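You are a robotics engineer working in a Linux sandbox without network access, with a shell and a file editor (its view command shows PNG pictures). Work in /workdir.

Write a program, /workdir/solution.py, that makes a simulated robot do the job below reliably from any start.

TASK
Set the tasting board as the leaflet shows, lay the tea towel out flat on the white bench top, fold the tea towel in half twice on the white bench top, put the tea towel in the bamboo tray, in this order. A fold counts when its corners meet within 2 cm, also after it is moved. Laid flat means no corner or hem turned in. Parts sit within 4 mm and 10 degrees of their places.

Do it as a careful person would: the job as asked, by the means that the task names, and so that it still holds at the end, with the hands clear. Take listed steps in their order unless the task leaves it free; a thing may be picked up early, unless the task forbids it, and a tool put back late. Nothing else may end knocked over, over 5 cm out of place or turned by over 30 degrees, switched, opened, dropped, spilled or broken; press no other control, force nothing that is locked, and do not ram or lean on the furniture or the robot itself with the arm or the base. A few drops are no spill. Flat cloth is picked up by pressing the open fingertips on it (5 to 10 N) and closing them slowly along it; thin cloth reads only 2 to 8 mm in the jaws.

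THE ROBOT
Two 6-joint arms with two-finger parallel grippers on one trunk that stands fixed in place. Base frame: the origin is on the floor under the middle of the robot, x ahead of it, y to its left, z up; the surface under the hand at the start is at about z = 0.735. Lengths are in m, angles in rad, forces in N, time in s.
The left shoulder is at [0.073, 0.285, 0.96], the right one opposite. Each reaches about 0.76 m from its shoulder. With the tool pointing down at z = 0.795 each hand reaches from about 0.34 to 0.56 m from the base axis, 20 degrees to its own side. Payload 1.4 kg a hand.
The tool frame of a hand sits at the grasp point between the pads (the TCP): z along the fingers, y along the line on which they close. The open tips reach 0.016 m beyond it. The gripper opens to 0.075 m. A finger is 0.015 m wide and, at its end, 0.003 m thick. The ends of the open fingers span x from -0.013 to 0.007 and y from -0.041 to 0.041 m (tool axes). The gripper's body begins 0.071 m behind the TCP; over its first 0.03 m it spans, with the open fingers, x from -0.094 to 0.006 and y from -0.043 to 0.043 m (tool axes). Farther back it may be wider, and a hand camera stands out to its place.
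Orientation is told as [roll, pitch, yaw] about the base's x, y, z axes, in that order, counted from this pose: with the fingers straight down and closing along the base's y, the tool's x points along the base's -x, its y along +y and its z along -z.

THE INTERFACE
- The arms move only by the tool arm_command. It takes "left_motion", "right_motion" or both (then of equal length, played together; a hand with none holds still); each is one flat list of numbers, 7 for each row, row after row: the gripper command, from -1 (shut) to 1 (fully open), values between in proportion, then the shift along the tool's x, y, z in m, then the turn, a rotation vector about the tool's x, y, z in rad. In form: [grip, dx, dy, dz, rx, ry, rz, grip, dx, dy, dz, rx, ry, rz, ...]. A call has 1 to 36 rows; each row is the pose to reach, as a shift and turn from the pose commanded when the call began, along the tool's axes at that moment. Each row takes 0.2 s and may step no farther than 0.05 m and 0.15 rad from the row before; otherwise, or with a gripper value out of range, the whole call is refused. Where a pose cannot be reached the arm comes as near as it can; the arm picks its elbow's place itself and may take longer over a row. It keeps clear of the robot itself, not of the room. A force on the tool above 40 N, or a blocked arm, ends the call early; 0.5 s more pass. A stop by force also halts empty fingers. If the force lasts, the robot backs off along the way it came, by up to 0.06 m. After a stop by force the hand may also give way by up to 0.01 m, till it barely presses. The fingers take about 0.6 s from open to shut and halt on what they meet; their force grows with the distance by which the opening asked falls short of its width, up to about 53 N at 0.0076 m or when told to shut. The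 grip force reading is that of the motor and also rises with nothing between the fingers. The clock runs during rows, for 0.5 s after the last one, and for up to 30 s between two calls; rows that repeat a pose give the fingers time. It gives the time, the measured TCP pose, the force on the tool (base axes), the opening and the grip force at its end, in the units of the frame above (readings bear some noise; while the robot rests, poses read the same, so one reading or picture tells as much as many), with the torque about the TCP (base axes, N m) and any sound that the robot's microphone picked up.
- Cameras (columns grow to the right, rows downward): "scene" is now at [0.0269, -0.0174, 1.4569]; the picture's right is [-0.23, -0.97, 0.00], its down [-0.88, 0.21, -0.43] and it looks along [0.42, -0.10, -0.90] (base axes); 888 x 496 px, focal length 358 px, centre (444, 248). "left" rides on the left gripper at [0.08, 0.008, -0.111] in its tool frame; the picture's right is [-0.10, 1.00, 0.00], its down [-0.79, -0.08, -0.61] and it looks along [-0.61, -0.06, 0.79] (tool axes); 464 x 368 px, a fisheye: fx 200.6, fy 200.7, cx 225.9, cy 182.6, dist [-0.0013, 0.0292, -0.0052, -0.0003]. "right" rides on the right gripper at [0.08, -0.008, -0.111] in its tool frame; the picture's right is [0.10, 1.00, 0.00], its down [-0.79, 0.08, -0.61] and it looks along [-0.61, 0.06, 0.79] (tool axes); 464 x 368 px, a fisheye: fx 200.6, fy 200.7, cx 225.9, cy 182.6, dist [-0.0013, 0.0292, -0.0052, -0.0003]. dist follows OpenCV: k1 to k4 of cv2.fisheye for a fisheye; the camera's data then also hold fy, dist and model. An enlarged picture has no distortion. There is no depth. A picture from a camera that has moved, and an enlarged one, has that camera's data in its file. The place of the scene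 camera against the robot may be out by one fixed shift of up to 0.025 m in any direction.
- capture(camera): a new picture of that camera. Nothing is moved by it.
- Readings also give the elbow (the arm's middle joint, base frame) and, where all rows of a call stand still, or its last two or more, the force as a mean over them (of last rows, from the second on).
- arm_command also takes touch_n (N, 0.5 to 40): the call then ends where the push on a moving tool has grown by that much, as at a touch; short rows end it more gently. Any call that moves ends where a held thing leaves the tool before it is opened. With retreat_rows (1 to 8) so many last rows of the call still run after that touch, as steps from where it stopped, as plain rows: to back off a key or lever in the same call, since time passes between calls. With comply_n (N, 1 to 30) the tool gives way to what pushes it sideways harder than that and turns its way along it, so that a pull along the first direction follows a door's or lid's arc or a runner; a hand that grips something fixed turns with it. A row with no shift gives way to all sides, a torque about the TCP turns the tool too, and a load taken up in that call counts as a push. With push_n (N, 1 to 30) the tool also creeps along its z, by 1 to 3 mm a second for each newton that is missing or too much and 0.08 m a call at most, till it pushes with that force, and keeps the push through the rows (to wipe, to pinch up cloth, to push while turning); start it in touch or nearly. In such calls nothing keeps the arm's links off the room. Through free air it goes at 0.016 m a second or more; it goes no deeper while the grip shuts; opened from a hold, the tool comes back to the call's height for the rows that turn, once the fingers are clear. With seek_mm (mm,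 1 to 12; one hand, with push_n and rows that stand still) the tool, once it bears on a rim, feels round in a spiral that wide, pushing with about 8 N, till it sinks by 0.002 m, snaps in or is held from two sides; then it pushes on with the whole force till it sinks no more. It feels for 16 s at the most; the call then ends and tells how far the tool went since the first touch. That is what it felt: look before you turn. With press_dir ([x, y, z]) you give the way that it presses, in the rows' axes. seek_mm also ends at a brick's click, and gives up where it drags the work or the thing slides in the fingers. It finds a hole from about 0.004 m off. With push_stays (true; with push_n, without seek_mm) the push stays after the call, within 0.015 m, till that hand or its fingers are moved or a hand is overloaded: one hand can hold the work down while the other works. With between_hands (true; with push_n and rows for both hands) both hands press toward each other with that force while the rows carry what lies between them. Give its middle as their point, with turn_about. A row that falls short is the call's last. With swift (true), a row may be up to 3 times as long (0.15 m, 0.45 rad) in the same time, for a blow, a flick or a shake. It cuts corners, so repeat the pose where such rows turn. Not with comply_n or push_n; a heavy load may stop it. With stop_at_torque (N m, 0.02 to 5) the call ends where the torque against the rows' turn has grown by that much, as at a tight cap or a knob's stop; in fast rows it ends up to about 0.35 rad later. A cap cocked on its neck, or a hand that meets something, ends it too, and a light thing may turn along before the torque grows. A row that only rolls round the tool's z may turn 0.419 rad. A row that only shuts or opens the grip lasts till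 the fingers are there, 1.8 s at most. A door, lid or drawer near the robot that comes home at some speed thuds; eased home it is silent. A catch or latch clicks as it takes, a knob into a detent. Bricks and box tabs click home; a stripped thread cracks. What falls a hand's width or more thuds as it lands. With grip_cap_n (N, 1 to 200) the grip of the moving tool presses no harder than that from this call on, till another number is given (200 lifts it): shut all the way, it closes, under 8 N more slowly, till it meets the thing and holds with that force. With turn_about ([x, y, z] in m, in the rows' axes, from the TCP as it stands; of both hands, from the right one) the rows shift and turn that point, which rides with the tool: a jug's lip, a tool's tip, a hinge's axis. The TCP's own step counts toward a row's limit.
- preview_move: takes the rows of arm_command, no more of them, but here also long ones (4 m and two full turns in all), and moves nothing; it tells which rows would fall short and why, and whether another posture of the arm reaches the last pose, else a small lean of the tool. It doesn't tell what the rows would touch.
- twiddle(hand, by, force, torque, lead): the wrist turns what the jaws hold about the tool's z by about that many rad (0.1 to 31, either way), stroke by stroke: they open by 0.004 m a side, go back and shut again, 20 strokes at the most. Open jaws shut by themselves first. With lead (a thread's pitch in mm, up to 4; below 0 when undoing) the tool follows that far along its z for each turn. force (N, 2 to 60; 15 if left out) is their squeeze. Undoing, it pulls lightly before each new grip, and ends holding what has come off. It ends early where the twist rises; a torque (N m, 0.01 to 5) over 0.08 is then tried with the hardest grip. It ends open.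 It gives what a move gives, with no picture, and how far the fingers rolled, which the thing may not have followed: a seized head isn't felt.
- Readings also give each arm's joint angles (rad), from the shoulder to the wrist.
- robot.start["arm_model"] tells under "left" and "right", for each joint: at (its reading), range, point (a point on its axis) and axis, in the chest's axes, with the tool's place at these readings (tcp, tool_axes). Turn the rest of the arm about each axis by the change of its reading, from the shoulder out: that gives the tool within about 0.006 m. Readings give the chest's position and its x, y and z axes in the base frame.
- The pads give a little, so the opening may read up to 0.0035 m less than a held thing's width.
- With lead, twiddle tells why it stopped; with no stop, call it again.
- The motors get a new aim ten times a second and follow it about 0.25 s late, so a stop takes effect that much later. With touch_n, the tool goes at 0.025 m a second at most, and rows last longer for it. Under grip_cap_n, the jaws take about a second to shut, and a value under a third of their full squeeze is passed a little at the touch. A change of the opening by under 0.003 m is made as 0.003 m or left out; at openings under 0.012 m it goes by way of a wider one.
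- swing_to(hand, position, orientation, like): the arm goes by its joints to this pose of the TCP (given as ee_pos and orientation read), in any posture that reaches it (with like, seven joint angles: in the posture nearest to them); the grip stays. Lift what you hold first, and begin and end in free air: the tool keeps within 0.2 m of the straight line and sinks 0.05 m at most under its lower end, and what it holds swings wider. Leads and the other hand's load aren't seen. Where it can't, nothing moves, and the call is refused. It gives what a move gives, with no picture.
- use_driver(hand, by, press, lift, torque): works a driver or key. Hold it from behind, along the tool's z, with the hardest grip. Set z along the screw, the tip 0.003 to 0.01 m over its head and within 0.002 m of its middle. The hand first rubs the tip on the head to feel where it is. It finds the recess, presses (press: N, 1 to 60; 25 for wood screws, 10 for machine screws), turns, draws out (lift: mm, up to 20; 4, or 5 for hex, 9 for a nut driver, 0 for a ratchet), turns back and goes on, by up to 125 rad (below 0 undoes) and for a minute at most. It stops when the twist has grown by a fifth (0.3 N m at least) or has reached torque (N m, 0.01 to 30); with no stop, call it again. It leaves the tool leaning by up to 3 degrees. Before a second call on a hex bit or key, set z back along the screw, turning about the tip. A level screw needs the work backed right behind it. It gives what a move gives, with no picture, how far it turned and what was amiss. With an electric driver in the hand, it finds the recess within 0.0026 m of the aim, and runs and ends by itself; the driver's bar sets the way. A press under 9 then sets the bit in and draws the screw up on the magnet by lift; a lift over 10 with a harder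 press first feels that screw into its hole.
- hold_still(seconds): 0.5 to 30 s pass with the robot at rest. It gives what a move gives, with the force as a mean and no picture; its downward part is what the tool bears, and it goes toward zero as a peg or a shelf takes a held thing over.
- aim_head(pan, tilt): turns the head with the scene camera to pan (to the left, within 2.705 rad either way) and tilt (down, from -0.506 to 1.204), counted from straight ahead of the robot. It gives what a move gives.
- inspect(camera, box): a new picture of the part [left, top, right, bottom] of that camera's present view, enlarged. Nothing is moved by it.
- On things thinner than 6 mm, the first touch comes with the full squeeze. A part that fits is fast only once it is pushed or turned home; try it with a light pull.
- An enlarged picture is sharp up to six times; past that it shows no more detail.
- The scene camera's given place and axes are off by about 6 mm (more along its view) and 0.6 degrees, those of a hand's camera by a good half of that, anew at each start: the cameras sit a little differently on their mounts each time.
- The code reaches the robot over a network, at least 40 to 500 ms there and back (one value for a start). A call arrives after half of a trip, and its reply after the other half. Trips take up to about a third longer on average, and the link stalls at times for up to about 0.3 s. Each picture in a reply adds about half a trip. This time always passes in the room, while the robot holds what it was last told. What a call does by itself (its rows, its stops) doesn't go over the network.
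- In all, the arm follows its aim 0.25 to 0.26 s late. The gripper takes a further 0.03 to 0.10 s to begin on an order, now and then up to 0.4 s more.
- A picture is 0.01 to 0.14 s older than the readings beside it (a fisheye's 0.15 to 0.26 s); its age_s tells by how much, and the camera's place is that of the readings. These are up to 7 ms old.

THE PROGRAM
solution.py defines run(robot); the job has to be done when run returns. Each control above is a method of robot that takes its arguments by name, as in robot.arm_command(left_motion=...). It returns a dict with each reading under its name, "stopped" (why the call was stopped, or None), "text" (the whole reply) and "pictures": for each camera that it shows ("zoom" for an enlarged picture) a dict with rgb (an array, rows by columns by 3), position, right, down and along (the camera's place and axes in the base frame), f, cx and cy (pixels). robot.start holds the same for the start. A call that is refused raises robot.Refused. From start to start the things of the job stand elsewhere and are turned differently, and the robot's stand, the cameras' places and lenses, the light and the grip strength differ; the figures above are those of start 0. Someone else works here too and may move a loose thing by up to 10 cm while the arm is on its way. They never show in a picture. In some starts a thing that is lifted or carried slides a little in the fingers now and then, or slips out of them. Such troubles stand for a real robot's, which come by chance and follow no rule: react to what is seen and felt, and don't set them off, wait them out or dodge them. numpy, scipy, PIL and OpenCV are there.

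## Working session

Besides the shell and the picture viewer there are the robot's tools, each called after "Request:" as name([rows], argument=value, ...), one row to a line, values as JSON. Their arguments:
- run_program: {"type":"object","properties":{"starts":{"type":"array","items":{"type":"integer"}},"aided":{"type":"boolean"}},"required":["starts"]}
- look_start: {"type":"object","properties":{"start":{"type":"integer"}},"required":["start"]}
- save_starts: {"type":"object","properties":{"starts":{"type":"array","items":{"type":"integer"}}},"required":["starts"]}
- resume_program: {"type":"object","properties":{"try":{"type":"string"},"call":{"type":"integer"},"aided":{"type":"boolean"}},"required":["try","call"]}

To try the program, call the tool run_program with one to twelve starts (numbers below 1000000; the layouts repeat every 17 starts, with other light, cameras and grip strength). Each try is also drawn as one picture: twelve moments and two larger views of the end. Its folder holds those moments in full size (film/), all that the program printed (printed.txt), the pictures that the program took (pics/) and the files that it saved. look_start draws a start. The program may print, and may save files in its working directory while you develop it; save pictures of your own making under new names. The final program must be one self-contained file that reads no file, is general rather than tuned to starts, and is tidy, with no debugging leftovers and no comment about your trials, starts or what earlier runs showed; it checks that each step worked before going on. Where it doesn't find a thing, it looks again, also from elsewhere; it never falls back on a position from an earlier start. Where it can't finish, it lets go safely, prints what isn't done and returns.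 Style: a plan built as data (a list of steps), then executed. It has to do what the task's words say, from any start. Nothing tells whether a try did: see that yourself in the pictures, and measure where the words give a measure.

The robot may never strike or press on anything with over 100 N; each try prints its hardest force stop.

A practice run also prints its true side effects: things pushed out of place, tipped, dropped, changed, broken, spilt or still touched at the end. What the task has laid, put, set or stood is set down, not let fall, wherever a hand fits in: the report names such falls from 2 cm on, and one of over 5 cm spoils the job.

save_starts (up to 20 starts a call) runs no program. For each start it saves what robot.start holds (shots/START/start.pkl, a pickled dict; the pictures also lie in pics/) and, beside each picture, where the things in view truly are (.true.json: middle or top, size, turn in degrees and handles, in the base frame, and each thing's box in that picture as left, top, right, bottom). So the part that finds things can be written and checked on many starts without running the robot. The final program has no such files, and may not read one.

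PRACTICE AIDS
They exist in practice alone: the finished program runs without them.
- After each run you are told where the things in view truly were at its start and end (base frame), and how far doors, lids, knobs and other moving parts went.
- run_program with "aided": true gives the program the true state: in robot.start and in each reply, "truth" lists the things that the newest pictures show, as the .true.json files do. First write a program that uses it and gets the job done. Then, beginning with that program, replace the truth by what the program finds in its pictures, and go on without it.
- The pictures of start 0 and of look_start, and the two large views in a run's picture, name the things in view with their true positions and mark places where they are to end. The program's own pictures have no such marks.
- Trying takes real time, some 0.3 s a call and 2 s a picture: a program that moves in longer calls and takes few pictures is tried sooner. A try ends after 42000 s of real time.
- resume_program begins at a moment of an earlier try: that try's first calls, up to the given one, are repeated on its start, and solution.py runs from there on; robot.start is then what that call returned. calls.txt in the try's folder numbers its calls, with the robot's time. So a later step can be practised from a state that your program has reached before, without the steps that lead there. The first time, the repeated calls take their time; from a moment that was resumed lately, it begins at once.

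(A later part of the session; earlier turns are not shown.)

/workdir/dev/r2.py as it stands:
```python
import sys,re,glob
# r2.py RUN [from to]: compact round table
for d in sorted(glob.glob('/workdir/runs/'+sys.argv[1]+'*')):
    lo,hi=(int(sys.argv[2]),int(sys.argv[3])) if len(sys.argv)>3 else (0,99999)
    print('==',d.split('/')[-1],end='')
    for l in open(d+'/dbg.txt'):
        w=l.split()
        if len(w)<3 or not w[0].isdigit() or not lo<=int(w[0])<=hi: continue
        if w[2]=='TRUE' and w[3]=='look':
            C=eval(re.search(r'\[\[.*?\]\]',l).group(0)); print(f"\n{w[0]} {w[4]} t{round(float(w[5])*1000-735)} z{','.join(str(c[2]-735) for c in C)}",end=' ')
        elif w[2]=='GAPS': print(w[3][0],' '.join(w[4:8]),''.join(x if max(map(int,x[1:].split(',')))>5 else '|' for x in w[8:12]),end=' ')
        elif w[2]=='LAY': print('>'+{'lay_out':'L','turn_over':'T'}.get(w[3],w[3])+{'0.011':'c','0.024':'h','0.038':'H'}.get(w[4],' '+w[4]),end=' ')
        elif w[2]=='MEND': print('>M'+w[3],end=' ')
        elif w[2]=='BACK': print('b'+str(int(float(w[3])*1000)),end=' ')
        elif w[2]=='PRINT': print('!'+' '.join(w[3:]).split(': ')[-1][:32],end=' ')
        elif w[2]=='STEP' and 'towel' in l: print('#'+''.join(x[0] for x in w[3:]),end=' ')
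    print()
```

Request:
run_program(starts=[237,238,239,240,241,242,243,244,245,247,248,249], aided=true)

```text
start 237: the program ran to its end; ended at 2054 s after 2525 calls; force stops 0; side effects: none; picture: runs/064_start237/film.png
truly, at the start (base frame, m): tasting board middle [0.452, -0.4, 0.743], turned -78.0 degrees; clay teapot middle [0.449, -0.223, 0.759], turned -156.0 degrees; teapot lid middle [0.289, -0.421, 0.748], turned 96.0 degrees; tasting cup middle [0.29, -0.345, 0.752], turned 76.0 degrees; tasting cup middle [0.331, -0.065, 0.752], turned 4.0 degrees; tasting cup middle [0.312, -0.242, 0.752], turned -174.0 degrees; tea towel middle [0.437, 0.017, 0.75], its own corners [[0.392, 0.132, 0.736], [0.387, 0.024, 0.736], [0.512, -0.058, 0.736], [0.51, 0.089, 0.736]], 34% lying open; white bench top top [0.57, -0.01, 0.735], turned -90.0 degrees; bamboo tray top [0.41, 0.325, 0.739], turned -90.0 degrees; bamboo tray middle [0.41, 0.325, 0.746], turned -90.0 degrees; leaflet middle [0.743, -0.266, 0.868], turned -103.0 degrees
truly, at the end (base frame, m): tasting board middle [0.452, -0.4, 0.743], turned -78.0 degrees; teapot lid middle [0.289, -0.421, 0.748], turned 96.0 degrees; tasting cup middle [0.29, -0.345, 0.752], turned 76.0 degrees; tea towel middle [0.437, 0.017, 0.75], its own corners [[0.392, 0.132, 0.736], [0.387, 0.024, 0.736], [0.512, -0.058, 0.736], [0.51, 0.089, 0.736]], 34% lying open; white bench top top [0.57, -0.01, 0.735], turned -90.0 degrees; bamboo tray top [0.41, 0.325, 0.739], turned -90.0 degrees; bamboo tray middle [0.41, 0.325, 0.746], turned -90.0 degrees
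put the teapot in its place: no loose teapot is in view
put the teapot in its place: no loose teapot is in view
put the teapot in its place: no loose teapot is in view
put the teapot in its place: no loose teapot is in view
put the teapot in its place: no loose teapot is in view
put the teapot in its place: no loose teapot is in view
put the teapot in its place: no loose teapot is in view
put the teapot in its place: the tasting board doesn't show clearly
put the lid in its place: 'teapot'
put the lid in its place: 'teapot'
put the lid in its place: 'teapot'
put the lid in its place: 'teapot'
put the lid in its place: 'teapot'
put the lid in its place: 'teapot'
put the lid in its place: 'teapot'
put the lid in its place: 'teapot'
put the cup 1 in its place: no loose cup is in view
put the cup 1 in its place: no loose cup is in view
put the cup 1 in its place: no loose cup is in view
put the cup 1 in its place: no loose cup is in view
put the cup 1 in its place: no loose cup is in view
put the cup 1 in its place: no loose cup is in view
put the cup 1 in its place: no loose cup is in view
put the cup 1 in its place: no loose cup is in view
put the cup 2 in its place: no loose cup is in view
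put the cup 2 in its place: no loose cup is in view
put the cup 2 in its place: no loose cup is in view
put the cup 2 in its place: no loose cup is in view
put the cup 2 in its place: the tasting board doesn't show clearly
put the cup 2 in its place: no loose cup is in view
put the cup 2 in its place: no loose cup is in view
put the cup 2 in its place: no loose cup is in view
put the cup 3 in its place: no loose cup is in view
put the cup 3 in its place: no loose cup is in view
put the cup 3 in its place: no loose cup is in view
put the cup 3 in its place: no loose cup is in view
put the cup 3 in its place: no loose cup is in view
put the cup 3 in its place: no loose cup is in view
put the cup 3 in its place: no loose cup is in view
put the cup 3 in its place: no loose cup is in view
spread FAILED 0.34 [1 1 1 1] n604 t506
spread FAILED 0.34 [1 1 1 1] n844 t677
spread FAILED 0.34 [1 1 1 1] n1084 t842
spread FAILED 0.34 [1 1 1 1] n1324 t1005
spread FAILED 0.34 [1 1 1 1] n1564 t1160
spread FAILED 0.34 [1 1 1 1] n1804 t1314
spread FAILED 0.34 [1 1 1 1] n2044 t1469
spread FAILED 0.34 [1 1 1 1] n2284 t1629
spread FAILED 0.34 [1 1 1 1] n2524 t1784
real 1784 clock 2053.7 calls 2524

start 238: the program ran to its end; ended at 5275 s after 3426 calls; force stops 0; side effects: none; picture: runs/064_start238/film.png
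truly, at the start (base frame, m): tasting board middle [0.426, -0.411, 0.743], turned -80.0 degrees; clay teapot middle [0.303, -0.228, 0.759], turned -94.0 degrees; teapot lid middle [0.256, -0.652, 0.748], turned 47.0 degrees; tasting cup middle [0.224, -0.519, 0.752], turned -142.0 degrees; tasting cup middle [0.268, -0.352, 0.752], turned -75.0 degrees; tasting cup middle [0.375, -0.608, 0.752], turned 158.0 degrees; tea towel middle [0.457, -0.099, 0.75], its own corners [[0.465, 0.023, 0.736], [0.414, -0.08, 0.736], [0.498, -0.199, 0.736], [0.527, -0.047, 0.736]], 32% lying open; white bench top top [0.52, -0.11, 0.735], turned -90.0 degrees; bamboo tray top [0.36, 0.225, 0.739], turned -90.0 degrees; bamboo tray middle [0.36, 0.225, 0.746], turned -90.0 degrees
truly, at the end (base frame, m): tasting board middle [0.426, -0.411, 0.743], turned -80.0 degrees; clay teapot middle [0.461, -0.405, 0.769], turned -80.0 degrees; teapot lid middle [0.461, -0.404, 0.799], turned 96.0 degrees; tasting cup middle [0.376, -0.352, 0.762], turned -100.0 degrees; tasting cup middle [0.387, -0.418, 0.762], turned 86.0 degrees; tea towel middle [0.418, -0.13, 0.739], its own corners [[0.563, -0.066, 0.757], [0.27, -0.083, 0.751], [0.268, -0.074, 0.736], [0.558, -0.058, 0.736]], 50% lying open; white bench top top [0.52, -0.11, 0.735], turned -90.0 degrees; bamboo tray top [0.36, 0.225, 0.739], turned -90.0 degrees; bamboo tray middle [0.36, 0.225, 0.746], turned -90.0 degrees; leaflet middle [0.71, -0.391, 0.868], turned -101.0 degrees
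put the cup 3 in its place: the cup doesn't go into its place
spread  0.97 [10 14  5  9] n3140 t8690
fold_on  0.5 [17 25] n3182 t8827
fold the towel in half again: the towel had to be moved within reach
fold the towel in half again: the towel had to be moved within reach
fold the towel in half again: the towel had to be moved within reach
fold_ag FAILED 0.5 [18 23] n3296 t9068
real 9068 clock 5274.7 calls 3296

start 239: the program ran to its end; ended at 4370 s after 2904 calls; force stops 0; side effects: none; picture: runs/064_start239/film.png
truly, at the start (base frame, m): tasting board middle [0.475, -0.365, 0.743], turned -85.0 degrees; clay teapot middle [0.29, -0.153, 0.759], turned 73.0 degrees; teapot lid middle [0.228, -0.459, 0.748], turned -110.0 degrees; tasting cup middle [0.267, -0.269, 0.752], turned -103.0 degrees; tasting cup middle [0.339, -0.586, 0.752], turned 37.0 degrees; tasting cup middle [0.316, -0.412, 0.752], turned 160.0 degrees; tea towel middle [0.433, -0.137, 0.75], its own corners [[0.47, -0.029, 0.736], [0.407, -0.106, 0.736], [0.47, -0.221, 0.736], [0.481, -0.086, 0.736]], 33% lying open; white bench top top [0.52, -0.11, 0.735], turned -90.0 degrees; bamboo tray top [0.36, 0.225, 0.739], turned -90.0 degrees; bamboo tray middle [0.36, 0.225, 0.746], turned -90.0 degrees
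truly, at the end (base frame, m): tasting board middle [0.475, -0.365, 0.743], turned -85.0 degrees; clay teapot middle [0.511, -0.363, 0.769], turned -84.0 degrees; tasting cup middle [0.435, -0.369, 0.762], turned 93.0 degrees; tasting cup middle [0.43, -0.302, 0.762], turned -145.0 degrees; tea towel middle [0.424, -0.079, 0.738], its own corners [[0.271, -0.035, 0.739], [0.562, -0.002, 0.738], [0.567, 0.001, 0.736], [0.277, -0.023, 0.738]], 51% lying open; white bench top top [0.52, -0.11, 0.735], turned -90.0 degrees; bamboo tray top [0.36, 0.225, 0.739], turned -90.0 degrees; bamboo tray middle [0.36, 0.225, 0.746], turned -90.0 degrees; leaflet middle [0.714, -0.387, 0.868], turned -91.0 degrees
spread  0.96 [ 5 11  6 11] n1201 t3009
fold_on  0.46 [18 20] n1241 t3132
press the crease flat: the corners of the folded towel don't meet
spread  0.98 [3 1 5 1] n2659 t8240
fold_on  0.51 [ 5 13] n2701 t8444
fold the towel in half again: the towel had to be moved within reach
fold the towel in half again: the towel had to be moved within reach
fold the towel in half again: the towel had to be moved within reach
fold_ag FAILED 0.51 [ 6 13] n2811 t8724
real 8723 clock 4370.0 calls 2811

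start 240: the program ran to its end; ended at 5234 s after 3162 calls; force stops 1, the hardest at 55 N; side effects: none; picture: runs/064_start240/film.png
truly, at the start (base frame, m): tasting board middle [0.577, -0.36, 0.743], turned -93.0 degrees; clay teapot middle [0.409, -0.286, 0.759], turned -109.0 degrees; teapot lid middle [0.44, -0.147, 0.748], turned -139.0 degrees; tasting cup middle [0.323, -0.537, 0.752], turned 159.0 degrees; tasting cup middle [0.362, -0.068, 0.752], turned 98.0 degrees; tasting cup middle [0.331, -0.423, 0.752], turned 111.0 degrees; tea towel middle [0.494, 0.007, 0.749], its own corners [[0.49, 0.129, 0.736], [0.442, 0.027, 0.736], [0.551, -0.079, 0.736], [0.539, 0.075, 0.736]], 31% lying open; white bench top top [0.62, -0.01, 0.735], turned -90.0 degrees; bamboo tray top [0.46, 0.325, 0.739], turned -90.0 degrees; bamboo tray middle [0.46, 0.325, 0.746], turned -90.0 degrees; dosing cup middle [0.47, -0.85, 0.754], turned -90.0 degrees; dosing cup middle [0.54, -0.86, 0.754], turned -90.0 degrees
truly, at the end (base frame, m): tasting board middle [0.576, -0.361, 0.743], turned -93.0 degrees; clay teapot middle [0.612, -0.363, 0.769], turned -98.0 degrees; teapot lid middle [0.612, -0.363, 0.799], turned -161.0 degrees; tasting cup middle [0.536, -0.358, 0.762], turned 85.0 degrees; tasting cup middle [0.533, -0.426, 0.762], turned -46.0 degrees; tasting cup middle [0.539, -0.291, 0.762], turned -141.0 degrees; tea towel middle [0.428, -0.014, 0.739], its own corners [[0.472, -0.162, 0.739], [0.47, 0.121, 0.747], [0.299, 0.129, 0.745], [0.321, -0.146, 0.75]], 73% lying open; white bench top top [0.62, -0.01, 0.735], turned -90.0 degrees; bamboo tray top [0.46, 0.325, 0.739], turned -90.0 degrees
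put the teapot in its place: the teapot doesn't go into its place
spread  0.97 [ 1 13  1  1] n624 t1337
fold_on  0.53 [ 7 23] n671 t1484
fold_ag  0.26 [29 30 31] n781 t1837
check_t  0.25 [6 7 8] n842 t1998
time up in lay the towel out flat 45
real 10093 clock 5231.9 calls 3066

start 241: the program ran to its end; ended at 4877 s after 3326 calls; force stops 0; side effects: tasting towel is still touched; picture: runs/064_start241/film.png
truly, at the start (base frame, m): tasting board middle [0.556, -0.256, 0.743], turned -97.0 degrees; clay teapot middle [0.399, -0.103, 0.759], turned -90.0 degrees; teapot lid middle [0.383, -0.39, 0.748], turned -79.0 degrees; tasting cup middle [0.397, -0.281, 0.752], turned -70.0 degrees; tasting cup middle [0.313, -0.231, 0.752], turned -104.0 degrees; tasting cup middle [0.338, -0.504, 0.752], turned 117.0 degrees; tea towel middle [0.555, 0.071, 0.749], its own corners [[0.573, 0.199, 0.736], [0.509, 0.095, 0.736], [0.577, -0.025, 0.736], [0.617, 0.094, 0.736]], 35% lying open; white bench top top [0.62, 0.04, 0.735], turned -90.0 degrees; bamboo tray top [0.46, 0.375, 0.739], turned -90.0 degrees; bamboo tray middle [0.46, 0.375, 0.746], turned -90.0 degrees; dosing cup middle [0.47, -0.8, 0.754], turned -90.0 degrees
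truly, at the end (base frame, m): tasting board middle [0.556, -0.256, 0.743], turned -97.0 degrees; clay teapot middle [0.593, -0.262, 0.769], turned -98.0 degrees; teapot lid middle [0.595, -0.261, 0.799], turned -56.0 degrees; tasting cup middle [0.526, -0.185, 0.762], turned -57.0 degrees; tasting cup middle [0.516, -0.251, 0.762], turned -9.0 degrees; tasting cup middle [0.51, -0.318, 0.762], turned 110.0 degrees; tea towel middle [0.053, 0.575, 0.844], its own corners [[0.079, 0.538, 0.823], [0.095, 0.588, 0.719], [0.051, 0.614, 0.705], [0.055, 0.529, 0.806]], 13% lying open; white bench top top [0.62, 0.04, 0.735], turned -90.0 degrees; bamboo tray top [0.46, 0.375, 0.739], turned -90.0 degrees
put the teapot in its place: the hand's camera doesn't show the teapot clearly
spread  0.98 [1 1 1 6] n600 t1396
fold_on  0.51 [5 5] n642 t1502
fold_ag  0.27 [19 19 19] n750 t1811
check_t  0.26 [23 24 24] n811 t1950
spread  0.97 [3 1 1 5] n1556 t3761
fold_on  0.51 [ 6 17] n1603 t3918
fold the towel in half again: the towel had to be moved within reach
fold the towel in half again: the towel had to be moved within reach
fold the towel in half again: the towel had to be moved within reach
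fold_ag FAILED 0.51 [ 5 17] n1714 t4135
spread  0.96 [3 1 1 9] n1820 t4572
fold_on  0.51 [ 5 10] n1870 t4752
fold the towel in half again: the towel had to be moved within reach
fold the towel in half again: the towel had to be moved within reach
fold_ag  0.26 [18 18 20] n2026 t5159
check_t  0.27 [18 21 24] n2087 t5320
spread  0.96 [9 1 6 1] n2970 t7740
fold_on  0.5 [ 2 15] n3012 t7840
fold the towel in half again: the towel had to be moved within reach
fold_ag  0.26 [17 20 22] n3134 t8223
check the towel in the tray: the tea towel isn't in view
check the towel in the tray: the tea towel isn't in view
check the towel in the tray: the tea towel isn't in view
check_t FAILED 0.13 [118 132 143] n3198 t8444
real 8443 clock 4875.4 calls 3198

start 242: the program ran to its end; ended at 5082 s after 3436 calls; force stops 1, the hardest at 40 N; side effects: none; picture: runs/064_start242/film.png
truly, at the start (base frame, m): tasting board middle [0.51, -0.305, 0.743], turned -103.0 degrees; clay teapot middle [0.367, -0.268, 0.759], turned -95.0 degrees; teapot lid middle [0.352, -0.449, 0.748], turned -165.0 degrees; tasting cup middle [0.278, -0.165, 0.752], turned 171.0 degrees; tasting cup middle [0.276, -0.255, 0.752], turned -40.0 degrees; tasting cup middle [0.267, -0.462, 0.752], turned -27.0 degrees; tea towel middle [0.461, -0.006, 0.75], its own corners [[0.495, 0.115, 0.736], [0.422, 0.025, 0.736], [0.474, -0.104, 0.736], [0.529, 0.009, 0.736]], 31% lying open; white bench top top [0.57, -0.01, 0.735], turned -90.0 degrees; bamboo tray top [0.41, 0.325, 0.739], turned -90.0 degrees; dosing cup middle [0.42, -0.85, 0.754], turned -90.0 degrees; bamboo tray middle [0.41, 0.325, 0.746], turned -90.0 degrees; dosing cup middle [0.49, -0.86, 0.754], turned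 -90.0 degrees; dosing cup middle [0.415, -0.92, 0.754], turned -90.0 degrees; dosing cup middle [0.56, -0.86, 0.754], turned -90.0 degrees
truly, at the end (base frame, m): tasting board middle [0.51, -0.305, 0.743], turned -103.0 degrees; clay teapot middle [0.547, -0.314, 0.769], turned -103.0 degrees; teapot lid middle [0.547, -0.312, 0.799], turned -37.0 degrees; tasting cup middle [0.472, -0.296, 0.762], turned -141.0 degrees; tasting cup middle [0.487, -0.232, 0.762], turned -41.0 degrees; tasting cup middle [0.456, -0.361, 0.762], turned -39.0 degrees; tea towel middle [0.401, 0.019, 0.738], its own corners [[0.261, 0.159, 0.737], [0.469, 0.16, 0.739], [0.472, -0.123, 0.744], [0.274, -0.13, 0.736]], 82% lying open; white bench top top [0.57, -0.01, 0.735], turned -90.0 degrees; bamboo tray top [0.41, 0.325, 0.739], turned -90.0 degrees
spread  0.96 [ 7  9  9 11] n946 t2676
fold_on  0.5 [18 26] n989 t2787
fold the towel in half again: the fingers didn't get a good hold of the towel
fold_ag  0.28 [28 30 34] n1141 t3215
turn the towel to the tray: the corners of the folded towel don't meet
spread  0.95 [5 6 6 1] n2426 t7585
fold_on  0.5 [ 9 11] n2468 t7699
fold the towel in half again: the corners of the folded towel don't meet
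fold_ag FAILED 0.51 [ 9 12] n2523 t7804
time up in lay the towel out flat 13
real 10114 clock 5081.4 calls 3318

start 243: the program ran to its end; ended at 5279 s after 3561 calls; force stops 0; side effects: none; picture: runs/064_start243/film.png
truly, at the start (base frame, m): tasting board middle [0.454, -0.219, 0.743], turned -92.0 degrees; clay teapot middle [0.318, -0.077, 0.759], turned 92.0 degrees; teapot lid middle [0.326, -0.301, 0.748], turned -109.0 degrees; tasting cup middle [0.21, -0.14, 0.752], turned -38.0 degrees; tasting cup middle [0.381, -0.417, 0.752], turned 83.0 degrees; tasting cup middle [0.228, -0.303, 0.752], turned -11.0 degrees; tea towel middle [0.467, 0.081, 0.751], its own corners [[0.465, 0.196, 0.736], [0.42, 0.104, 0.736], [0.512, -0.022, 0.736], [0.537, 0.136, 0.736]], 30% lying open; white bench top top [0.52, 0.09, 0.735], turned -90.0 degrees; bamboo tray top [0.36, 0.425, 0.739], turned -90.0 degrees; leaflet middle [0.699, -0.237, 0.868], turned -90.0 degrees; bamboo tray middle [0.36, 0.425, 0.746], turned -90.0 degrees
truly, at the end (base frame, m): tasting board middle [0.454, -0.219, 0.743], turned -92.0 degrees; clay teapot middle [0.49, -0.221, 0.769], turned -91.0 degrees; teapot lid middle [0.49, -0.22, 0.799], turned -101.0 degrees; tasting cup middle [0.417, -0.15, 0.762], turned -20.0 degrees; tasting cup middle [0.415, -0.216, 0.762], turned -149.0 degrees; tasting cup middle [0.413, -0.284, 0.762], turned -73.0 degrees; tea towel middle [0.398, 0.112, 0.738], its own corners [[0.265, 0.263, 0.736], [0.281, -0.013, 0.751], [0.467, -0.036, 0.738], [0.484, 0.237, 0.737]], 83% lying open; white bench top top [0.52, 0.09, 0.735], turned -90.0 degrees; bamboo tray top [0.36, 0.425, 0.739], turned -90.0 degrees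; bamboo tray middle [0.36, 0.425, 0.746], turned -90.0 degrees; dosing cup middle [0.37, -0.75, 0.754], turned -90.0 degrees
spread  0.92 [12  3  5  1] n1138 t2844
fold_on  0.5 [16 16] n1180 t2966
fold_ag  0.24 [19 32 33] n1281 t3206
put the towel in the tray: the fingers didn't get round the folded towel
check_t  0.26 [32 40 57] n1368 t3407
spread  0.97 [4 1 1 1] n2190 t6351
fold_on  0.5 [ 4 11] n2235 t6480
fold_ag  0.27 [13 16 18] n2347 t6794
check_t  0.27 [28 31 33] n2409 t6946
time up in lay the towel out flat 21
real 10017 clock 5278.4 calls 3428

start 244: the program ran to its end; ended at 4718 s after 2945 calls; force stops 0; side effects: none; picture: runs/064_start244/film.png
truly, at the start (base frame, m): tasting board middle [0.563, -0.323, 0.743], turned -97.0 degrees; clay teapot middle [0.423, -0.266, 0.759], turned -94.0 degrees; teapot lid middle [0.359, -0.389, 0.748], turned -101.0 degrees; tasting cup middle [0.399, -0.083, 0.752], turned -21.0 degrees; tasting cup middle [0.474, -0.497, 0.752], turned 151.0 degrees; tasting cup middle [0.323, -0.502, 0.752], turned -160.0 degrees; tea towel middle [0.54, -0.087, 0.751], its own corners [[0.554, 0.031, 0.736], [0.495, -0.063, 0.736], [0.579, -0.19, 0.736], [0.593, -0.04, 0.736]], 31% lying open; white bench top top [0.62, -0.06, 0.735], turned -90.0 degrees; bamboo tray top [0.46, 0.275, 0.739], turned -90.0 degrees; bamboo tray middle [0.46, 0.275, 0.746], turned -90.0 degrees
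truly, at the end (base frame, m): tasting board middle [0.563, -0.323, 0.743], turned -96.0 degrees; clay teapot middle [0.6, -0.329, 0.769], turned -98.0 degrees; teapot lid middle [0.602, -0.328, 0.799], turned -88.0 degrees; tasting cup middle [0.53, -0.251, 0.762], turned 3.0 degrees; tasting cup middle [0.522, -0.318, 0.762], turned 150.0 degrees; tasting cup middle [0.516, -0.384, 0.762], turned -167.0 degrees; tea towel middle [0.481, 0.284, 0.743], its own corners [[0.555, 0.221, 0.74], [0.548, 0.222, 0.748], [0.553, 0.216, 0.744], [0.551, 0.217, 0.741]], 26% lying open; white bench top top [0.62, -0.06, 0.735], turned -90.0 degrees; bamboo tray top [0.46, 0.275, 0.739], turned -90.0 degrees
put the cup 2 in its place: the hand's camera doesn't show the cup clearly
spread  0.97 [1 2 2 2] n448 t1021
fold_on  0.5 [2 5] n493 t1182
fold_ag  0.26 [22 24 29] n596 t1551
check_t  0.25 [18 19 20] n657 t1719
spread  0.97 [ 1  6  1 14] n1116 t3019
fold_on  0.51 [17 29] n1156 t3119
fold_ag  0.27 [32 32 38] n1255 t3379
check the towel in the tray: the corners of the folded towel don't meet
check_t FAILED 0.25 [36 37 41] n1318 t3535
spread  0.94 [ 1  8  6 12] n1689 t4929
fold_on  0.49 [ 4 24] n1731 t5065
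fold_ag  0.25 [23 24 27] n1830 t5370
check_t  0.26 [19 20 25] n1893 t5524
spread  0.95 [6 1 2 1] n2632 t7810
fold_on  0.49 [ 8 10] n2676 t7927
fold_ag  0.26 [10 11 12] n2784 t8425
check_t  0.26 [ 9  9 11] n2847 t8640
real 8642 clock 4716.2 calls 2849

start 245: the program ran to its end; ended at 4292 s after 3010 calls; force stops 0; side effects: none; picture: runs/064_start245/film.png
truly, at the start (base frame, m): tasting board middle [0.464, -0.47, 0.743], turned -76.0 degrees; clay teapot middle [0.354, -0.272, 0.759], turned -110.0 degrees; teapot lid middle [0.306, -0.45, 0.748], turned 131.0 degrees; tasting cup middle [0.225, -0.311, 0.752], turned 73.0 degrees; tasting cup middle [0.226, -0.413, 0.752], turned -117.0 degrees; tasting cup middle [0.227, -0.514, 0.752], turned -15.0 degrees; tea towel middle [0.388, -0.131, 0.75], its own corners [[0.363, -0.009, 0.736], [0.356, -0.121, 0.736], [0.439, -0.196, 0.736], [0.44, -0.088, 0.736]], 33% lying open; white bench top top [0.52, -0.06, 0.735], turned -90.0 degrees; bamboo tray top [0.36, 0.275, 0.739], turned -90.0 degrees; bamboo tray middle [0.36, 0.275, 0.746], turned -90.0 degrees
truly, at the end (base frame, m): tasting board middle [0.464, -0.47, 0.743], turned -76.0 degrees; clay teapot middle [0.498, -0.463, 0.769], turned -75.0 degrees; teapot lid middle [0.499, -0.462, 0.799], turned -155.0 degrees; tasting cup middle [0.442, -0.544, 0.762], turned -23.0 degrees; tasting cup middle [0.408, -0.415, 0.762], turned -173.0 degrees; tasting cup middle [0.426, -0.48, 0.762], turned -80.0 degrees; tea towel middle [0.366, 0.278, 0.744], its own corners [[0.434, 0.21, 0.748], [0.434, 0.212, 0.746], [0.433, 0.207, 0.746], [0.433, 0.207, 0.74]], 26% lying open; white bench top top [0.52, -0.06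, 0.735], turned -90.0 degrees; bamboo tray top [0.36, 0.275, 0.739], turned -90.0 degrees
spread  1.0 [7 1 3 2] n953 t2449
fold_on  0.51 [6 7] n995 t2560
fold_ag  0.2 [28 31 34] n1097 t2821
turn the towel to the tray: the corners of the folded towel don't meet
spread  0.94 [ 1  2  5 17] n2689 t7795
fold_on  0.5 [13 19] n2740 t7935
fold_ag  0.26 [32 33 34] n2853 t8393
check_t  0.26 [6 8 9] n2914 t8617
real 8619 clock 4290.6 calls 2916

start 247: the program ran to its end; ended at 4920 s after 3347 calls; force stops 0; side effects: none; picture: runs/064_start247/film.png
truly, at the start (base frame, m): tasting board middle [0.511, -0.416, 0.743], turned -90.0 degrees; clay teapot middle [0.342, -0.342, 0.759], turned 160.0 degrees; teapot lid middle [0.354, -0.444, 0.748], turned -91.0 degrees; tasting cup middle [0.337, -0.575, 0.752], turned -89.0 degrees; tasting cup middle [0.309, -0.197, 0.752], turned 34.0 degrees; tasting cup middle [0.272, -0.455, 0.752], turned -127.0 degrees; tea towel middle [0.492, -0.01, 0.75], its own corners [[0.468, 0.111, 0.736], [0.445, 0.009, 0.736], [0.549, -0.079, 0.736], [0.535, 0.061, 0.736]], 31% lying open; white bench top top [0.57, -0.06, 0.735], turned -90.0 degrees; bamboo tray top [0.41, 0.275, 0.739], turned -90.0 degrees; bamboo tray middle [0.41, 0.275, 0.746], turned -90.0 degrees
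truly, at the end (base frame, m): tasting board middle [0.511, -0.416, 0.743], turned -90.0 degrees; clay teapot middle [0.547, -0.418, 0.769], turned -90.0 degrees; teapot lid middle [0.547, -0.417, 0.799], turned 8.0 degrees; tasting cup middle [0.47, -0.481, 0.762], turned -69.0 degrees; tasting cup middle [0.471, -0.348, 0.762], turned 33.0 degrees; tasting cup middle [0.471, -0.414, 0.762], turned 129.0 degrees; tea towel middle [0.427, -0.062, 0.737], its own corners [[0.318, 0.09, 0.736], [0.273, -0.194, 0.736], [0.565, -0.215, 0.736], [0.563, 0.064, 0.748]], 95% lying open; white bench top top [0.57, -0.06, 0.735], turned -90.0 degrees; bamboo tray top [0.41, 0.275, 0.739], turned -90.0 degrees
put the cup 3 in its place: the hand's camera doesn't show the cup clearly
spread  0.98 [1 1 1 1] n451 t914
fold the towel in half: the fingers didn't get a good hold of the towel
fold_on  0.51 [15 19] n539 t1176
fold_ag  0.28 [28 41 48] n638 t1491
put the towel in the tray: the corners of the folded towel don't meet
time up in lay the towel out flat 54
real 10121 clock 4919.1 calls 3235

start 248: the program ran to its end; ended at 5153 s after 2975 calls; force stops 0; side effects: none; picture: runs/064_start248/film.png
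truly, at the start (base frame, m): tasting board middle [0.477, -0.236, 0.743], turned -99.0 degrees; clay teapot middle [0.327, -0.193, 0.759], turned -92.0 degrees; teapot lid middle [0.239, -0.316, 0.748], turned 21.0 degrees; tasting cup middle [0.242, -0.056, 0.752], turned 104.0 degrees; tasting cup middle [0.327, -0.492, 0.752], turned -169.0 degrees; tasting cup middle [0.228, -0.466, 0.752], turned 19.0 degrees; tea towel middle [0.439, 0.057, 0.751], its own corners [[0.431, 0.173, 0.736], [0.421, 0.066, 0.736], [0.491, -0.022, 0.736], [0.488, 0.104, 0.736]], 30% lying open; white bench top top [0.52, 0.04, 0.735], turned -90.0 degrees; bamboo tray top [0.36, 0.375, 0.739], turned -90.0 degrees; bamboo tray middle [0.36, 0.375, 0.746], turned -90.0 degrees
truly, at the end (base frame, m): tasting board middle [0.477, -0.236, 0.743], turned -99.0 degrees; clay teapot middle [0.512, -0.245, 0.769], turned -100.0 degrees; teapot lid middle [0.513, -0.243, 0.799], turned -89.0 degrees; tasting cup middle [0.449, -0.164, 0.762], turned 74.0 degrees; tasting cup middle [0.438, -0.229, 0.762], turned -30.0 degrees; tasting cup middle [0.427, -0.296, 0.762], turned 19.0 degrees; tea towel middle [0.476, 0.099, 0.738], its own corners [[0.536, -0.051, 0.737], [0.545, 0.237, 0.75], [0.551, 0.244, 0.736], [0.529, -0.045, 0.736]], 51% lying open; white bench top top [0.52, 0.04, 0.735], turned -90.0 degrees; bamboo tray top [0.36, 0.375, 0.739], turned -90.0 degrees; bamboo tray middle [0.36, 0.375, 0.746], turned -90.0 degrees; dosing cup middle [0.37, -0.8, 0.754], turned -90.0 degrees
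spread  0.97 [1 3 1 9] n398 t923
fold_on  0.51 [ 6 23] n445 t1075
fold_ag  0.27 [35 37 44] n546 t1374
turn the towel to the tray: the corners of the folded towel don't meet
spread  0.96 [15  7  1  8] n866 t2638
fold_on  0.51 [13 14] n908 t2769
fold_ag  0.27 [20 20 21] n1013 t3078
check the towel in the tray: the towel had to be moved off the tray's rim
check_t  0.26 [18 20 21] n1092 t3256
spread  0.95 [ 4  6  1 10] n1640 t5160
fold_on  0.51 [ 2 16] n1690 t5339
fold_ag  0.26 [21 27 29] n1799 t5780
check the towel in the tray: the towel had to be moved off the tray's rim
check_t  0.26 [28 30 38] n1880 t6011
spread  0.96 [ 1  8  6 11] n2818 t9923
fold_on  0.51 [ 9 17] n2877 t10121
time up in press the crease flat 0
real 10123 clock 5149.1 calls 2880

start 249: the program ran to its end; ended at 5431 s after 3644 calls; force stops 0; side effects: none; picture: runs/064_start249/film.png
truly, at the start (base frame, m): tasting board middle [0.561, -0.282, 0.743], turned 75.0 degrees; clay teapot middle [0.396, -0.295, 0.759], turned -88.0 degrees; teapot lid middle [0.477, -0.469, 0.748], turned -117.0 degrees; tasting cup middle [0.311, -0.306, 0.752], turned 6.0 degrees; tasting cup middle [0.36, -0.142, 0.752], turned 50.0 degrees; tasting cup middle [0.314, -0.404, 0.752], turned 152.0 degrees; tea towel middle [0.496, 0.007, 0.751], its own corners [[0.495, 0.127, 0.736], [0.472, 0.019, 0.736], [0.547, -0.096, 0.736], [0.538, 0.072, 0.736]], 30% lying open; white bench top top [0.62, -0.01, 0.735], turned -90.0 degrees; bamboo tray top [0.46, 0.325, 0.739], turned -90.0 degrees; bamboo tray middle [0.46, 0.325, 0.746], turned -90.0 degrees
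truly, at the end (base frame, m): tasting board middle [0.561, -0.282, 0.743], turned 75.0 degrees; clay teapot middle [0.526, -0.272, 0.769], turned 75.0 degrees; teapot lid middle [0.526, -0.272, 0.799], turned -132.0 degrees; tasting cup middle [0.616, -0.228, 0.762], turned -150.0 degrees; tasting cup middle [0.601, -0.294, 0.762], turned 44.0 degrees; tasting cup middle [0.582, -0.359, 0.762], turned 175.0 degrees; tea towel middle [0.468, 0.329, 0.744], its own corners [[0.417, 0.245, 0.747], [0.401, 0.258, 0.74], [0.399, 0.26, 0.745], [0.405, 0.257, 0.74]], 27% lying open; white bench top top [0.62, -0.01, 0.735], turned -90.0 degrees; bamboo tray top [0.46, 0.325, 0.739], turned -90.0 degrees
put the cup 1 in its place: the hand's camera doesn't show the cup clearly
put the cup 3 in its place: the hand's camera doesn't show the board or the tray clearly
put the cup 3 in its place: the hand's camera doesn't show the board or the tray clearly
put the cup 3 in its place: the cup isn't where it was
put the cup 3 in its place: the cup isn't where it was
put the cup 3 in its place: the cup isn't where it was
put the cup 3 in its place: the cup isn't where it was
spread  0.98 [1 9 1 1] n1381 t3169
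fold_on  0.51 [ 3 21] n1430 t3297
fold_ag  0.26 [23 27 27] n1531 t3581
check_t  0.26 [32 36 36] n1592 t3730
spread  0.97 [ 6  1  1 11] n2089 t5499
fold_on  0.49 [6 9] n2145 t5662
fold_ag  0.25 [ 8 12 13] n2244 t6017
check_t  0.26 [ 7  9 11] n2305 t6167
spread  0.97 [8 2 1 6] n2625 t7070
fold_on  0.49 [12 15] n2667 t7185
fold_ag  0.26 [28 29 30] n2768 t7466
put the towel in the tray: the corners of the folded towel don't meet
spread  0.97 [ 4 10  1  1] n3328 t9312
fold_on  0.5 [11 16] n3368 t9436
fold_ag  0.27 [22 22 23] n3474 t9783
check_t  0.27 [18 22 24] n3537 t9930
real 9931 clock 5430.3 calls 3539
```

```bash
cd /workdir/dev
python3 f1.py 064; python3 r2.py 064_start238 | cut -c1-110 | head -100
```

```text
064_238 3177 z 10,5,10,14 w [2.5, 2.4] hang x -5,-6,25,30 z 26,24,37,44 => R 10,8,-22 L 8,2,-15
064_239 1236 z 6,11,11,5 w [2.5, 2.5] hang x -6,-27,19,-11 z 14,25,23,31 => R 7,-13,-13 L 18,-3,-4
064_239 2696 z 5,1,1,3 w [2.2, 2.2] hang x -14,-4,-4,-4 z 22,29,29,32 => R 3,-4,-2 L 12,-5,-1
064_240 666 z 1,1,1,13 w [2.0, 2.3] hang x -2,-4,31,22 z 30,37,40,48 => R -1,7,-2 L 3,19,-13
064_241 637 z 1,1,1,6 w [2.1, 2.1] hang x -17,-2,37,26 z 18,33,27,36 => R -1,5,-1 L -5,1,-1
064_241 1598 z 1,5,1,4 w [2.2, 2.6] hang x -14,-20,14,23 z 27,28,35,34 => R -2,-6,-1 L 8,-4,-15
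064_241 1865 z 1,9,1,5 w [2.1, 2.4] hang x 13,-20,14,29 z 28,33,37,37 => R 1,-4,-2 L 1,-7,-7
064_241 3007 z 6,1,1,9 w [2.2, 2.4] hang x 2,9,25,26 z 29,34,40,38 => R -1,-2,0 L 0,-3,-15
064_242 982 z 9,7,9,11 w [2.2, 2.2] hang x -2,3,34,25 z 34,25,38,35 => R -18,18,-4 L 5,11,-13
064_242 2463 z 1,5,6,6 w [2.4, 2.4] hang x 23,1,43,18 z 45,20,52,30 => R -1,0,-11 L 3,8,-2
064_243 1175 z 5,1,3,12 w [2.2, 2.2] hang x -3,4,26,26 z 14,27,30,35 => R 5,-15,-3 L 5,-7,-14
064_243 2228 z 1,4,1,1 w [2.5, 2.5] hang x -7,5,27,15 z 19,21,27,24 => R -3,11,0 L 0,2,-3
064_244 488 z 2,2,1,2 w [3.7, 2.4] hang x 15,21,15,21 z 27,31,30,36 => R -1,-1,-1 L 2,-1,-4
064_244 1151 z 1,6,14,1 w [2.2, 2.1] hang x 8,-25,30,-23 z 21,32,35,39 => R 12,-19,-19 L 14,-10,0
064_244 1726 z 6,8,12,1 w [2.2, 2.2] hang x 17,-15,26,24 z 26,25,37,24 => R 7,-12,-20 L -2,-3,-2
064_244 2671 z 2,1,1,6 w [2.2, 2.2] hang x 0,-4,23,33 z 24,33,33,40 => R 0,-6,-6 L 1,-8,-6
064_245 990 z 3,2,1,7 w [2.6, 2.6] hang x -30,-9,6,26 z 29,24,36,29 => R -2,-6,0 L -1,0,-7
064_245 2735 z 2,5,1,17 w [2.6, 2.6] hang x -23,-14,2,11 z 31,34,34,48 => R -1,13,0 L 8,1,-17
064_247 534 z 1,1,1,1 w [2.1, 3.6] hang x 0,-1,0,13 z 35,32,24,35 => R -14,-13,0 L -3,-15,0
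064_248 440 z 1,3,9,1 w [2.2, 2.2] hang x 18,-1,40,4 z 38,19,48,18 => R 5,-11,-20 L -4,-5,-1
064_248 903 z 8,1,15,7 w [2.2, 2.2] hang x -10,16,22,26 z 35,27,37,35 => R -5,3,-12 L 4,8,-11
064_248 1683 z 6,4,1,11 w [2.0, 2.0] hang x 18,2,23,28 z 44,16,48,25 => R -2,1,-1 L 5,9,-12
064_248 2872 z 11,6,1,8 w [2.2, 2.2] hang x -34,5,9,28 z 55,21,53,32 => R -7,6,-1 L 6,7,-14
064_249 1425 z 1,1,1,9 w [2.5, 2.5] hang x 20,9,38,36 z 30,28,36,45 => R 0,3,-1 L 7,13,-15
064_249 2138 z 6,11,1,1 w [2.1, 2.3] hang x 11,-4,15,39 z 20,23,29,27 => R 3,-5,-2 L 1,-6,-6
064_249 2662 z 1,2,6,8 w [2.1, 2.4] hang x 4,14,40,42 z 24,33,42,37 => R 6,-3,-13 L 1,-5,-11
064_249 3363 z 4,10,1,1 w [5.2, 2.1] hang x 13,-19,15,15 z 24,34,31,35 => R 3,-16,-2 L 6,-8,-5
== 064_start238!the cup doesn't go into its plac #lttof 
413 0.32 t44 z1,1,1,1 >Lc 
459 0.38 t38 z1,1,5,1 >Lc !the arm was blocked (forearm on  
500 0.26 t48 z1,15,1,21 >Lc 
537 0.49 t37 z1,19,1,1 >Lc 
573 0.7 t26 z1,5,1,1 >Lc 
604 0.69 t28 z1,4,15,1 >Lc !the fingers didn't get a good ho 
637 0.68 t28 z1,4,15,1 >Lc 
686 0.58 t31 z14,5,2,3 >Lc 
724 0.89 t24 z1,4,14,19 F 27/12 20/10 29/14 10/12 |6,1,4||16,6,1|2,2,7 >M10 
743 0.93 t19 z6,7,14,19 F 20/14 14/3 7/7 13/10 ||||0,3,6 >M0 
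766 0.95 t20 z8,7,14,20 F 14/14 9/2 5/6 10/10 |||| >M3 
787 0.93 t20 z6,7,14,20 F 14/14 13/3 9/7 20/12 |1,2,6||1,2,6| >Th 
848 0.79 t22 z9,1,12,18 T 3/4 43/1 45/7 7/5 ||46,50,49|| >Lh 
889 0.94 t15 z1,1,1,1 F 9/6 10/13 5/7 11/4 ||||16,5,11 >M13 
912 0.95 t15 z1,1,1,1 F 10/6 11/12 4/7 14/14 ||||0,3,8 >M3 
931 0.95 t15 z1,1,1,1 F 10/6 9/12 5/7 11/5 ||||1,3,8 >M1 
950 0.94 t15 z1,1,1,1 F 15/3 4/4 9/7 9/6 ||||1,3,8 >Th 
1000 0.78 t21 z8,6,13,9 T 3/3 69/12 48/11 7/6 ||58,58,50|| >Lh 
1044 0.99 t14 z12,5,8,14 F 2/6 0/5 0/4 0/5 |||| >M1 
1074 0.97 t14 z13,5,8,14 F 3/6 7/4 3/4 0/5 |||| >Th !the fingers didn't get a good ho 
1113 0.94 t16 z13,6,7,13 F 5/5 3/4 17/3 3/5 ||1,5,10|| >Th 
1163 0.77 t26 z1,1,16,12 T 5/4 47/2 61/6 4/3 ||51,58,66|| >Lh 
1198 0.95 t15 z1,1,1,1 F 9/5 5/7 5/10 0/2 ||||16,14,11 >M13 
1221 0.93 t14 z1,1,1,1 F 13/5 5/6 5/8 0/2 ||||10,10,12 >M15 
1224 0.93 t14 z1,1,1,1 F 13/5 6/6 5/8 0/2 ||||10,10,12 >Th !the fingers didn't get a good ho 
1253 0.92 t15 z1,1,1,1 F 20/3 5/6 6/9 3/2 ||||13,18,19 >M14 
1256 0.92 t15 z1,1,1,1 F 20/3 5/6 6/10 3/2 ||||13,18,19 >Th 
1291 0.71 t20 z3,3,13,13 T 6/6 70/2 83/8 5/7 ||73,87,86|16,0,0| >Lh 
1326 0.89 t18 z14,1,9,1 F 41/3 0/5 2/2 8/10 ||||11,37,44 >M14 
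1348 0.88 t15 z13,1,9,1 F 42/2 0/5 3/3 13/11 ||||12,28,37 >M15 
1369 0.88 t16 z13,1,9,1 F 46/7 0/5 2/3 12/8 ||||12,27,35 >M14 
1390 0.88 t16 z13,1,9,1 F 41/2 2/5 4/3 14/9 ||||12,28,31 >M15 
1411 0.88 t16 z13,1,9,1 F 47/7 0/5 2/3 12/7 ||||12,26,32 >Th 
1446 0.7 t22 z1,1,11,14 T 3/5 90/7 71/2 0/2 |0,0,20|87,84,78|| >Lh !the fingers didn't get a good ho 
1477 0.66 t22 z1,1,11,14 T 0/4 107/7 81/2 0/1 |0,0,36|101,96,89|10,0,0| >Lh 
1512 0.94 t14 z1,1,1,1 F 12/3 13/17 4/8 2/6 ||||14,13,12 >M13 
1535 0.93 t14 z1,1,1,1 F 13/3 15/17 4/7 1/4 ||||13,11,11 >M1 
1554 0.93 t14 z1,1,1,1 F 17/3 17/16 5/6 1/5 ||||14,13,14 >M15 
1576 0.94 t15 z2,1,1,1 F 13/4 14/15 5/7 0/2 ||||2,6,15 >Th 
1621 0.79 t15 z3,1,11,10 T 11/13 55/1 43/5 5/6 ||60,61,56|| >M0 
1640 0.8 t16 z3,2,11,10 T 10/12 58/2 47/5 4/6 ||58,57,55|| >Lh 
1671 0.99 t16 z16,2,11,11 F 10/15 2/9 0/4 2/6 |||| >M0 
1690 0.97 t16 z16,2,11,10 F 11/13 4/9 0/4 3/7 |||| >Th 
1721 0.85 t15 z1,1,15,13 T 3/6 41/1 37/2 0/3 ||45,44,43|| >Lh 
1756 0.84 t26 z9,1,1,1 F 68/7 11/16 4/9 12/5 ||||22,39,60 >Lc !the fingers didn't get a good ho 
1789 0.83 t25 z14,1,1,1 F 62/5 13/17 1/3 25/5 ||||27,48,64 >Lc 
1820 0.98 t10 z1,1,1,1 F 2/4 11/13 2/5 6/3 |||| >M1 
1841 0.97 t11 z1,1,1,1 F 1/5 11/13 2/6 8/3 |||| >Th 
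1882 0.8 t15 z3,3,7,11 T 10/12 56/2 46/4 2/4 ||58,59,55|| >M0 
1905 0.8 t15 z3,3,7,11 T 9/12 61/3 47/4 2/4 ||61,60,55|| >Lh !the fingers didn't get a good ho 
1940 0.76 t17 z3,4,7,17 T 13/12 65/4 62/3 3/6 ||67,68,67|| >Lh !the fingers didn't get a good ho 
1994 0.76 t20 z4,3,7,10 T 18/15 76/2 47/5 6/6 |0,0,6|72,67,59|| >Lh !the fingers didn't get a good ho 
2061 0.76 t19 z5,3,7,11 T 16/14 78/2 47/4 5/5 |0,0,7|73,68,59|| >Lc 
2094 0.79 t26 z3,22,7,13 F 63/12 0/2 21/16 48/6 ||||50,53,54 >Lc 
2135 0.98 t13 z12,6,8,13 F 13/14 0/3 0/2 5/4 |||| >M0 
2158 0.97 t14 z12,6,8,12 F 17/14 0/3 0/2 5/4 |||| >Th 
2191 0.84 t17 z1,1,12,17 T 1/4 39/2 43/3 3/3 ||43,44,44|| >Lh 
2224 0.94 t14 z1,1,1,1 F 12/3 19/15 3/6 11/12 ||||11,11,12 >M1 
2255 0.93 t15 z1,1,1,1 F 15/3 14/18 3/5 12/13 ||||14,13,14 >M15 
2276 0.94 t14 z1,1,1,1 F 10/3 15/17 3/6 14/12 ||||12,10,10 >M13 
2299 0.94 t13 z1,1,1,1 F 12/4 15/18 4/5 11/12 ||||10,8,10 >M3 
2320 0.93 t15 z1,1,1,1 F 12/4 15/18 3/5 23/16 ||||13,12,12 >M14 
2341 0.94 t15 z1,1,1,1 F 0/3 21/19 7/6 16/15 ||8,7,6|| >Th 
2376 0.8 t15 z3,3,7,11 T 11/13 56/1 43/4 3/4 ||57,56,50|| >M0 
2399 0.8 t15 z3,3,7,11 T 10/13 55/1 43/3 2/4 ||57,55,49|| >Lh 
2437 0.98 t14 z14,12,6,12 F 10/14 1/7 9/13 0/4 |||| >M0 
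2470 0.95 t15 z14,12,6,10 F 23/17 3/7 9/13 4/4 |||| >M2 
2489 0.95 t15 z13,9,6,10 F 23/17 0/6 2/6 4/4 |||| >Th 
2528 0.79 t17 z1,1,8,13 T 3/5 39/2 57/2 5/7 ||47,55,57|| >Lh 
2561 0.95 t12 z1,1,1,1 F 0/3 22/15 12/4 0/2 ||10,11,11|| >M1 
2580 0.94 t10 z1,1,1,1 F 0/2 29/17 14/5 0/2 ||13,11,12|| >M7 
2583 0.94 t10 z1,1,1,1 F 0/2 28/18 14/5 0/2 ||13,11,12|| >Th !the fingers didn't get a good ho 
2628 0.91 t15 z1,1,1,1 F 27/2 18/14 3/4 11/3 ||||18,25,27 >M15 
2631 0.91 t15 z1,1,1,1 F 27/1 18/18 3/4 11/3 ||||18,25,27 >M14 
2654 0.92 t12 z1,1,1,1 F 1/2 36/19 14/5 1/1 ||19,16,14|| >M8 
2657 0.92 t12 z1,1,1,1 F 1/2 36/19 15/5 1/1 ||19,16,14|| >M9 
2660 0.92 t12 z1,1,1,1 F 1/2 36/19 14/4 1/1 ||19,16,14|| >Th 
2693 0.79 t16 z3,3,6,14 T 13/13 57/6 60/6 3/4 ||58,58,57|| >M0 
2716 0.79 t16 z3,3,5,11 T 10/13 60/6 59/6 2/4 ||60,59,58|| >Lh 
2751 0.98 t14 z14,14,4,11 F 11/14 2/8 1/7 0/4 |||| >M0 
2805 0.96 t18 z14,14,5,10 F 22/14 3/8 2/7 1/4 |||| >TH !the fingers didn't get a good ho 
2836 0.93 t14 z10,12,5,14 F 19/12 0/3 0/7 15/4 ||||14,14,12 >M13 
2859 0.95 t14 z10,12,5,14 F 15/13 1/7 3/7 4/4 |||| >Th 
2892 0.84 t17 z1,1,11,17 T 4/6 44/3 39/3 2/5 ||45,45,43|| >Lh !the fingers didn't get a good ho 
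2921 0.81 t16 z1,1,14,16 T 0/4 50/2 52/5 0/3 ||53,54,54|| >Lh 
2956 0.93 t13 z1,1,1,1 F 18/2 10/13 2/4 11/1 ||||13,17,18 >M15 
2959 0.93 t13 z1,1,1,1 F 18/2 10/13 2/5 11/2 ||||13,17,18 >M14 
2982 0.93 t12 z1,1,1,1 F 14/2 12/14 3/4 13/2 ||||10,10,11 >M1 
3002 0.94 t10 z1,1,1,1 F 2/3 17/5 14/4 2/2 ||12,12,12|| >M9 
3005 0.94 t10 z1,1,1,1 F 2/3 17/6 14/4 2/2 ||12,12,12|| >M8 
3008 0.94 t10 z1,1,1,1 F 2/3 17/6 14/5 2/2 ||12,12,12|| >Th 
3063 0.78 t15 z2,3,5,11 T 2/3 57/2 61/12 2/4 ||59,59,58|| >Lh 
3098 0.98 t14 z13,14,5,9 F 0/3 0/5 1/8 0/4 |||| >M1 
3130 0.97 t14 z10,14,5,9 F 4/3 3/5 2/7 0/4 |||| !spread 0.97 [10 14 5 9] n3140 t8 #fttih 
3144 0.97 t14 z10,14,5,9 
3182 0.5 t23 z23,16,1,1 !fold_on 0.5 [17 25] n3182 t8827 
3185 0.5 t23 z23,16,1,1 !press_c 0.51 [18 26] n3209 t8889 #tttl 
3213 0.51 t23 z23,16,1,1 !turn_le 0.5 [18 24] n3224 t8933 
3228 0.5 t23 z23,16,1,1 #fttiha 
```

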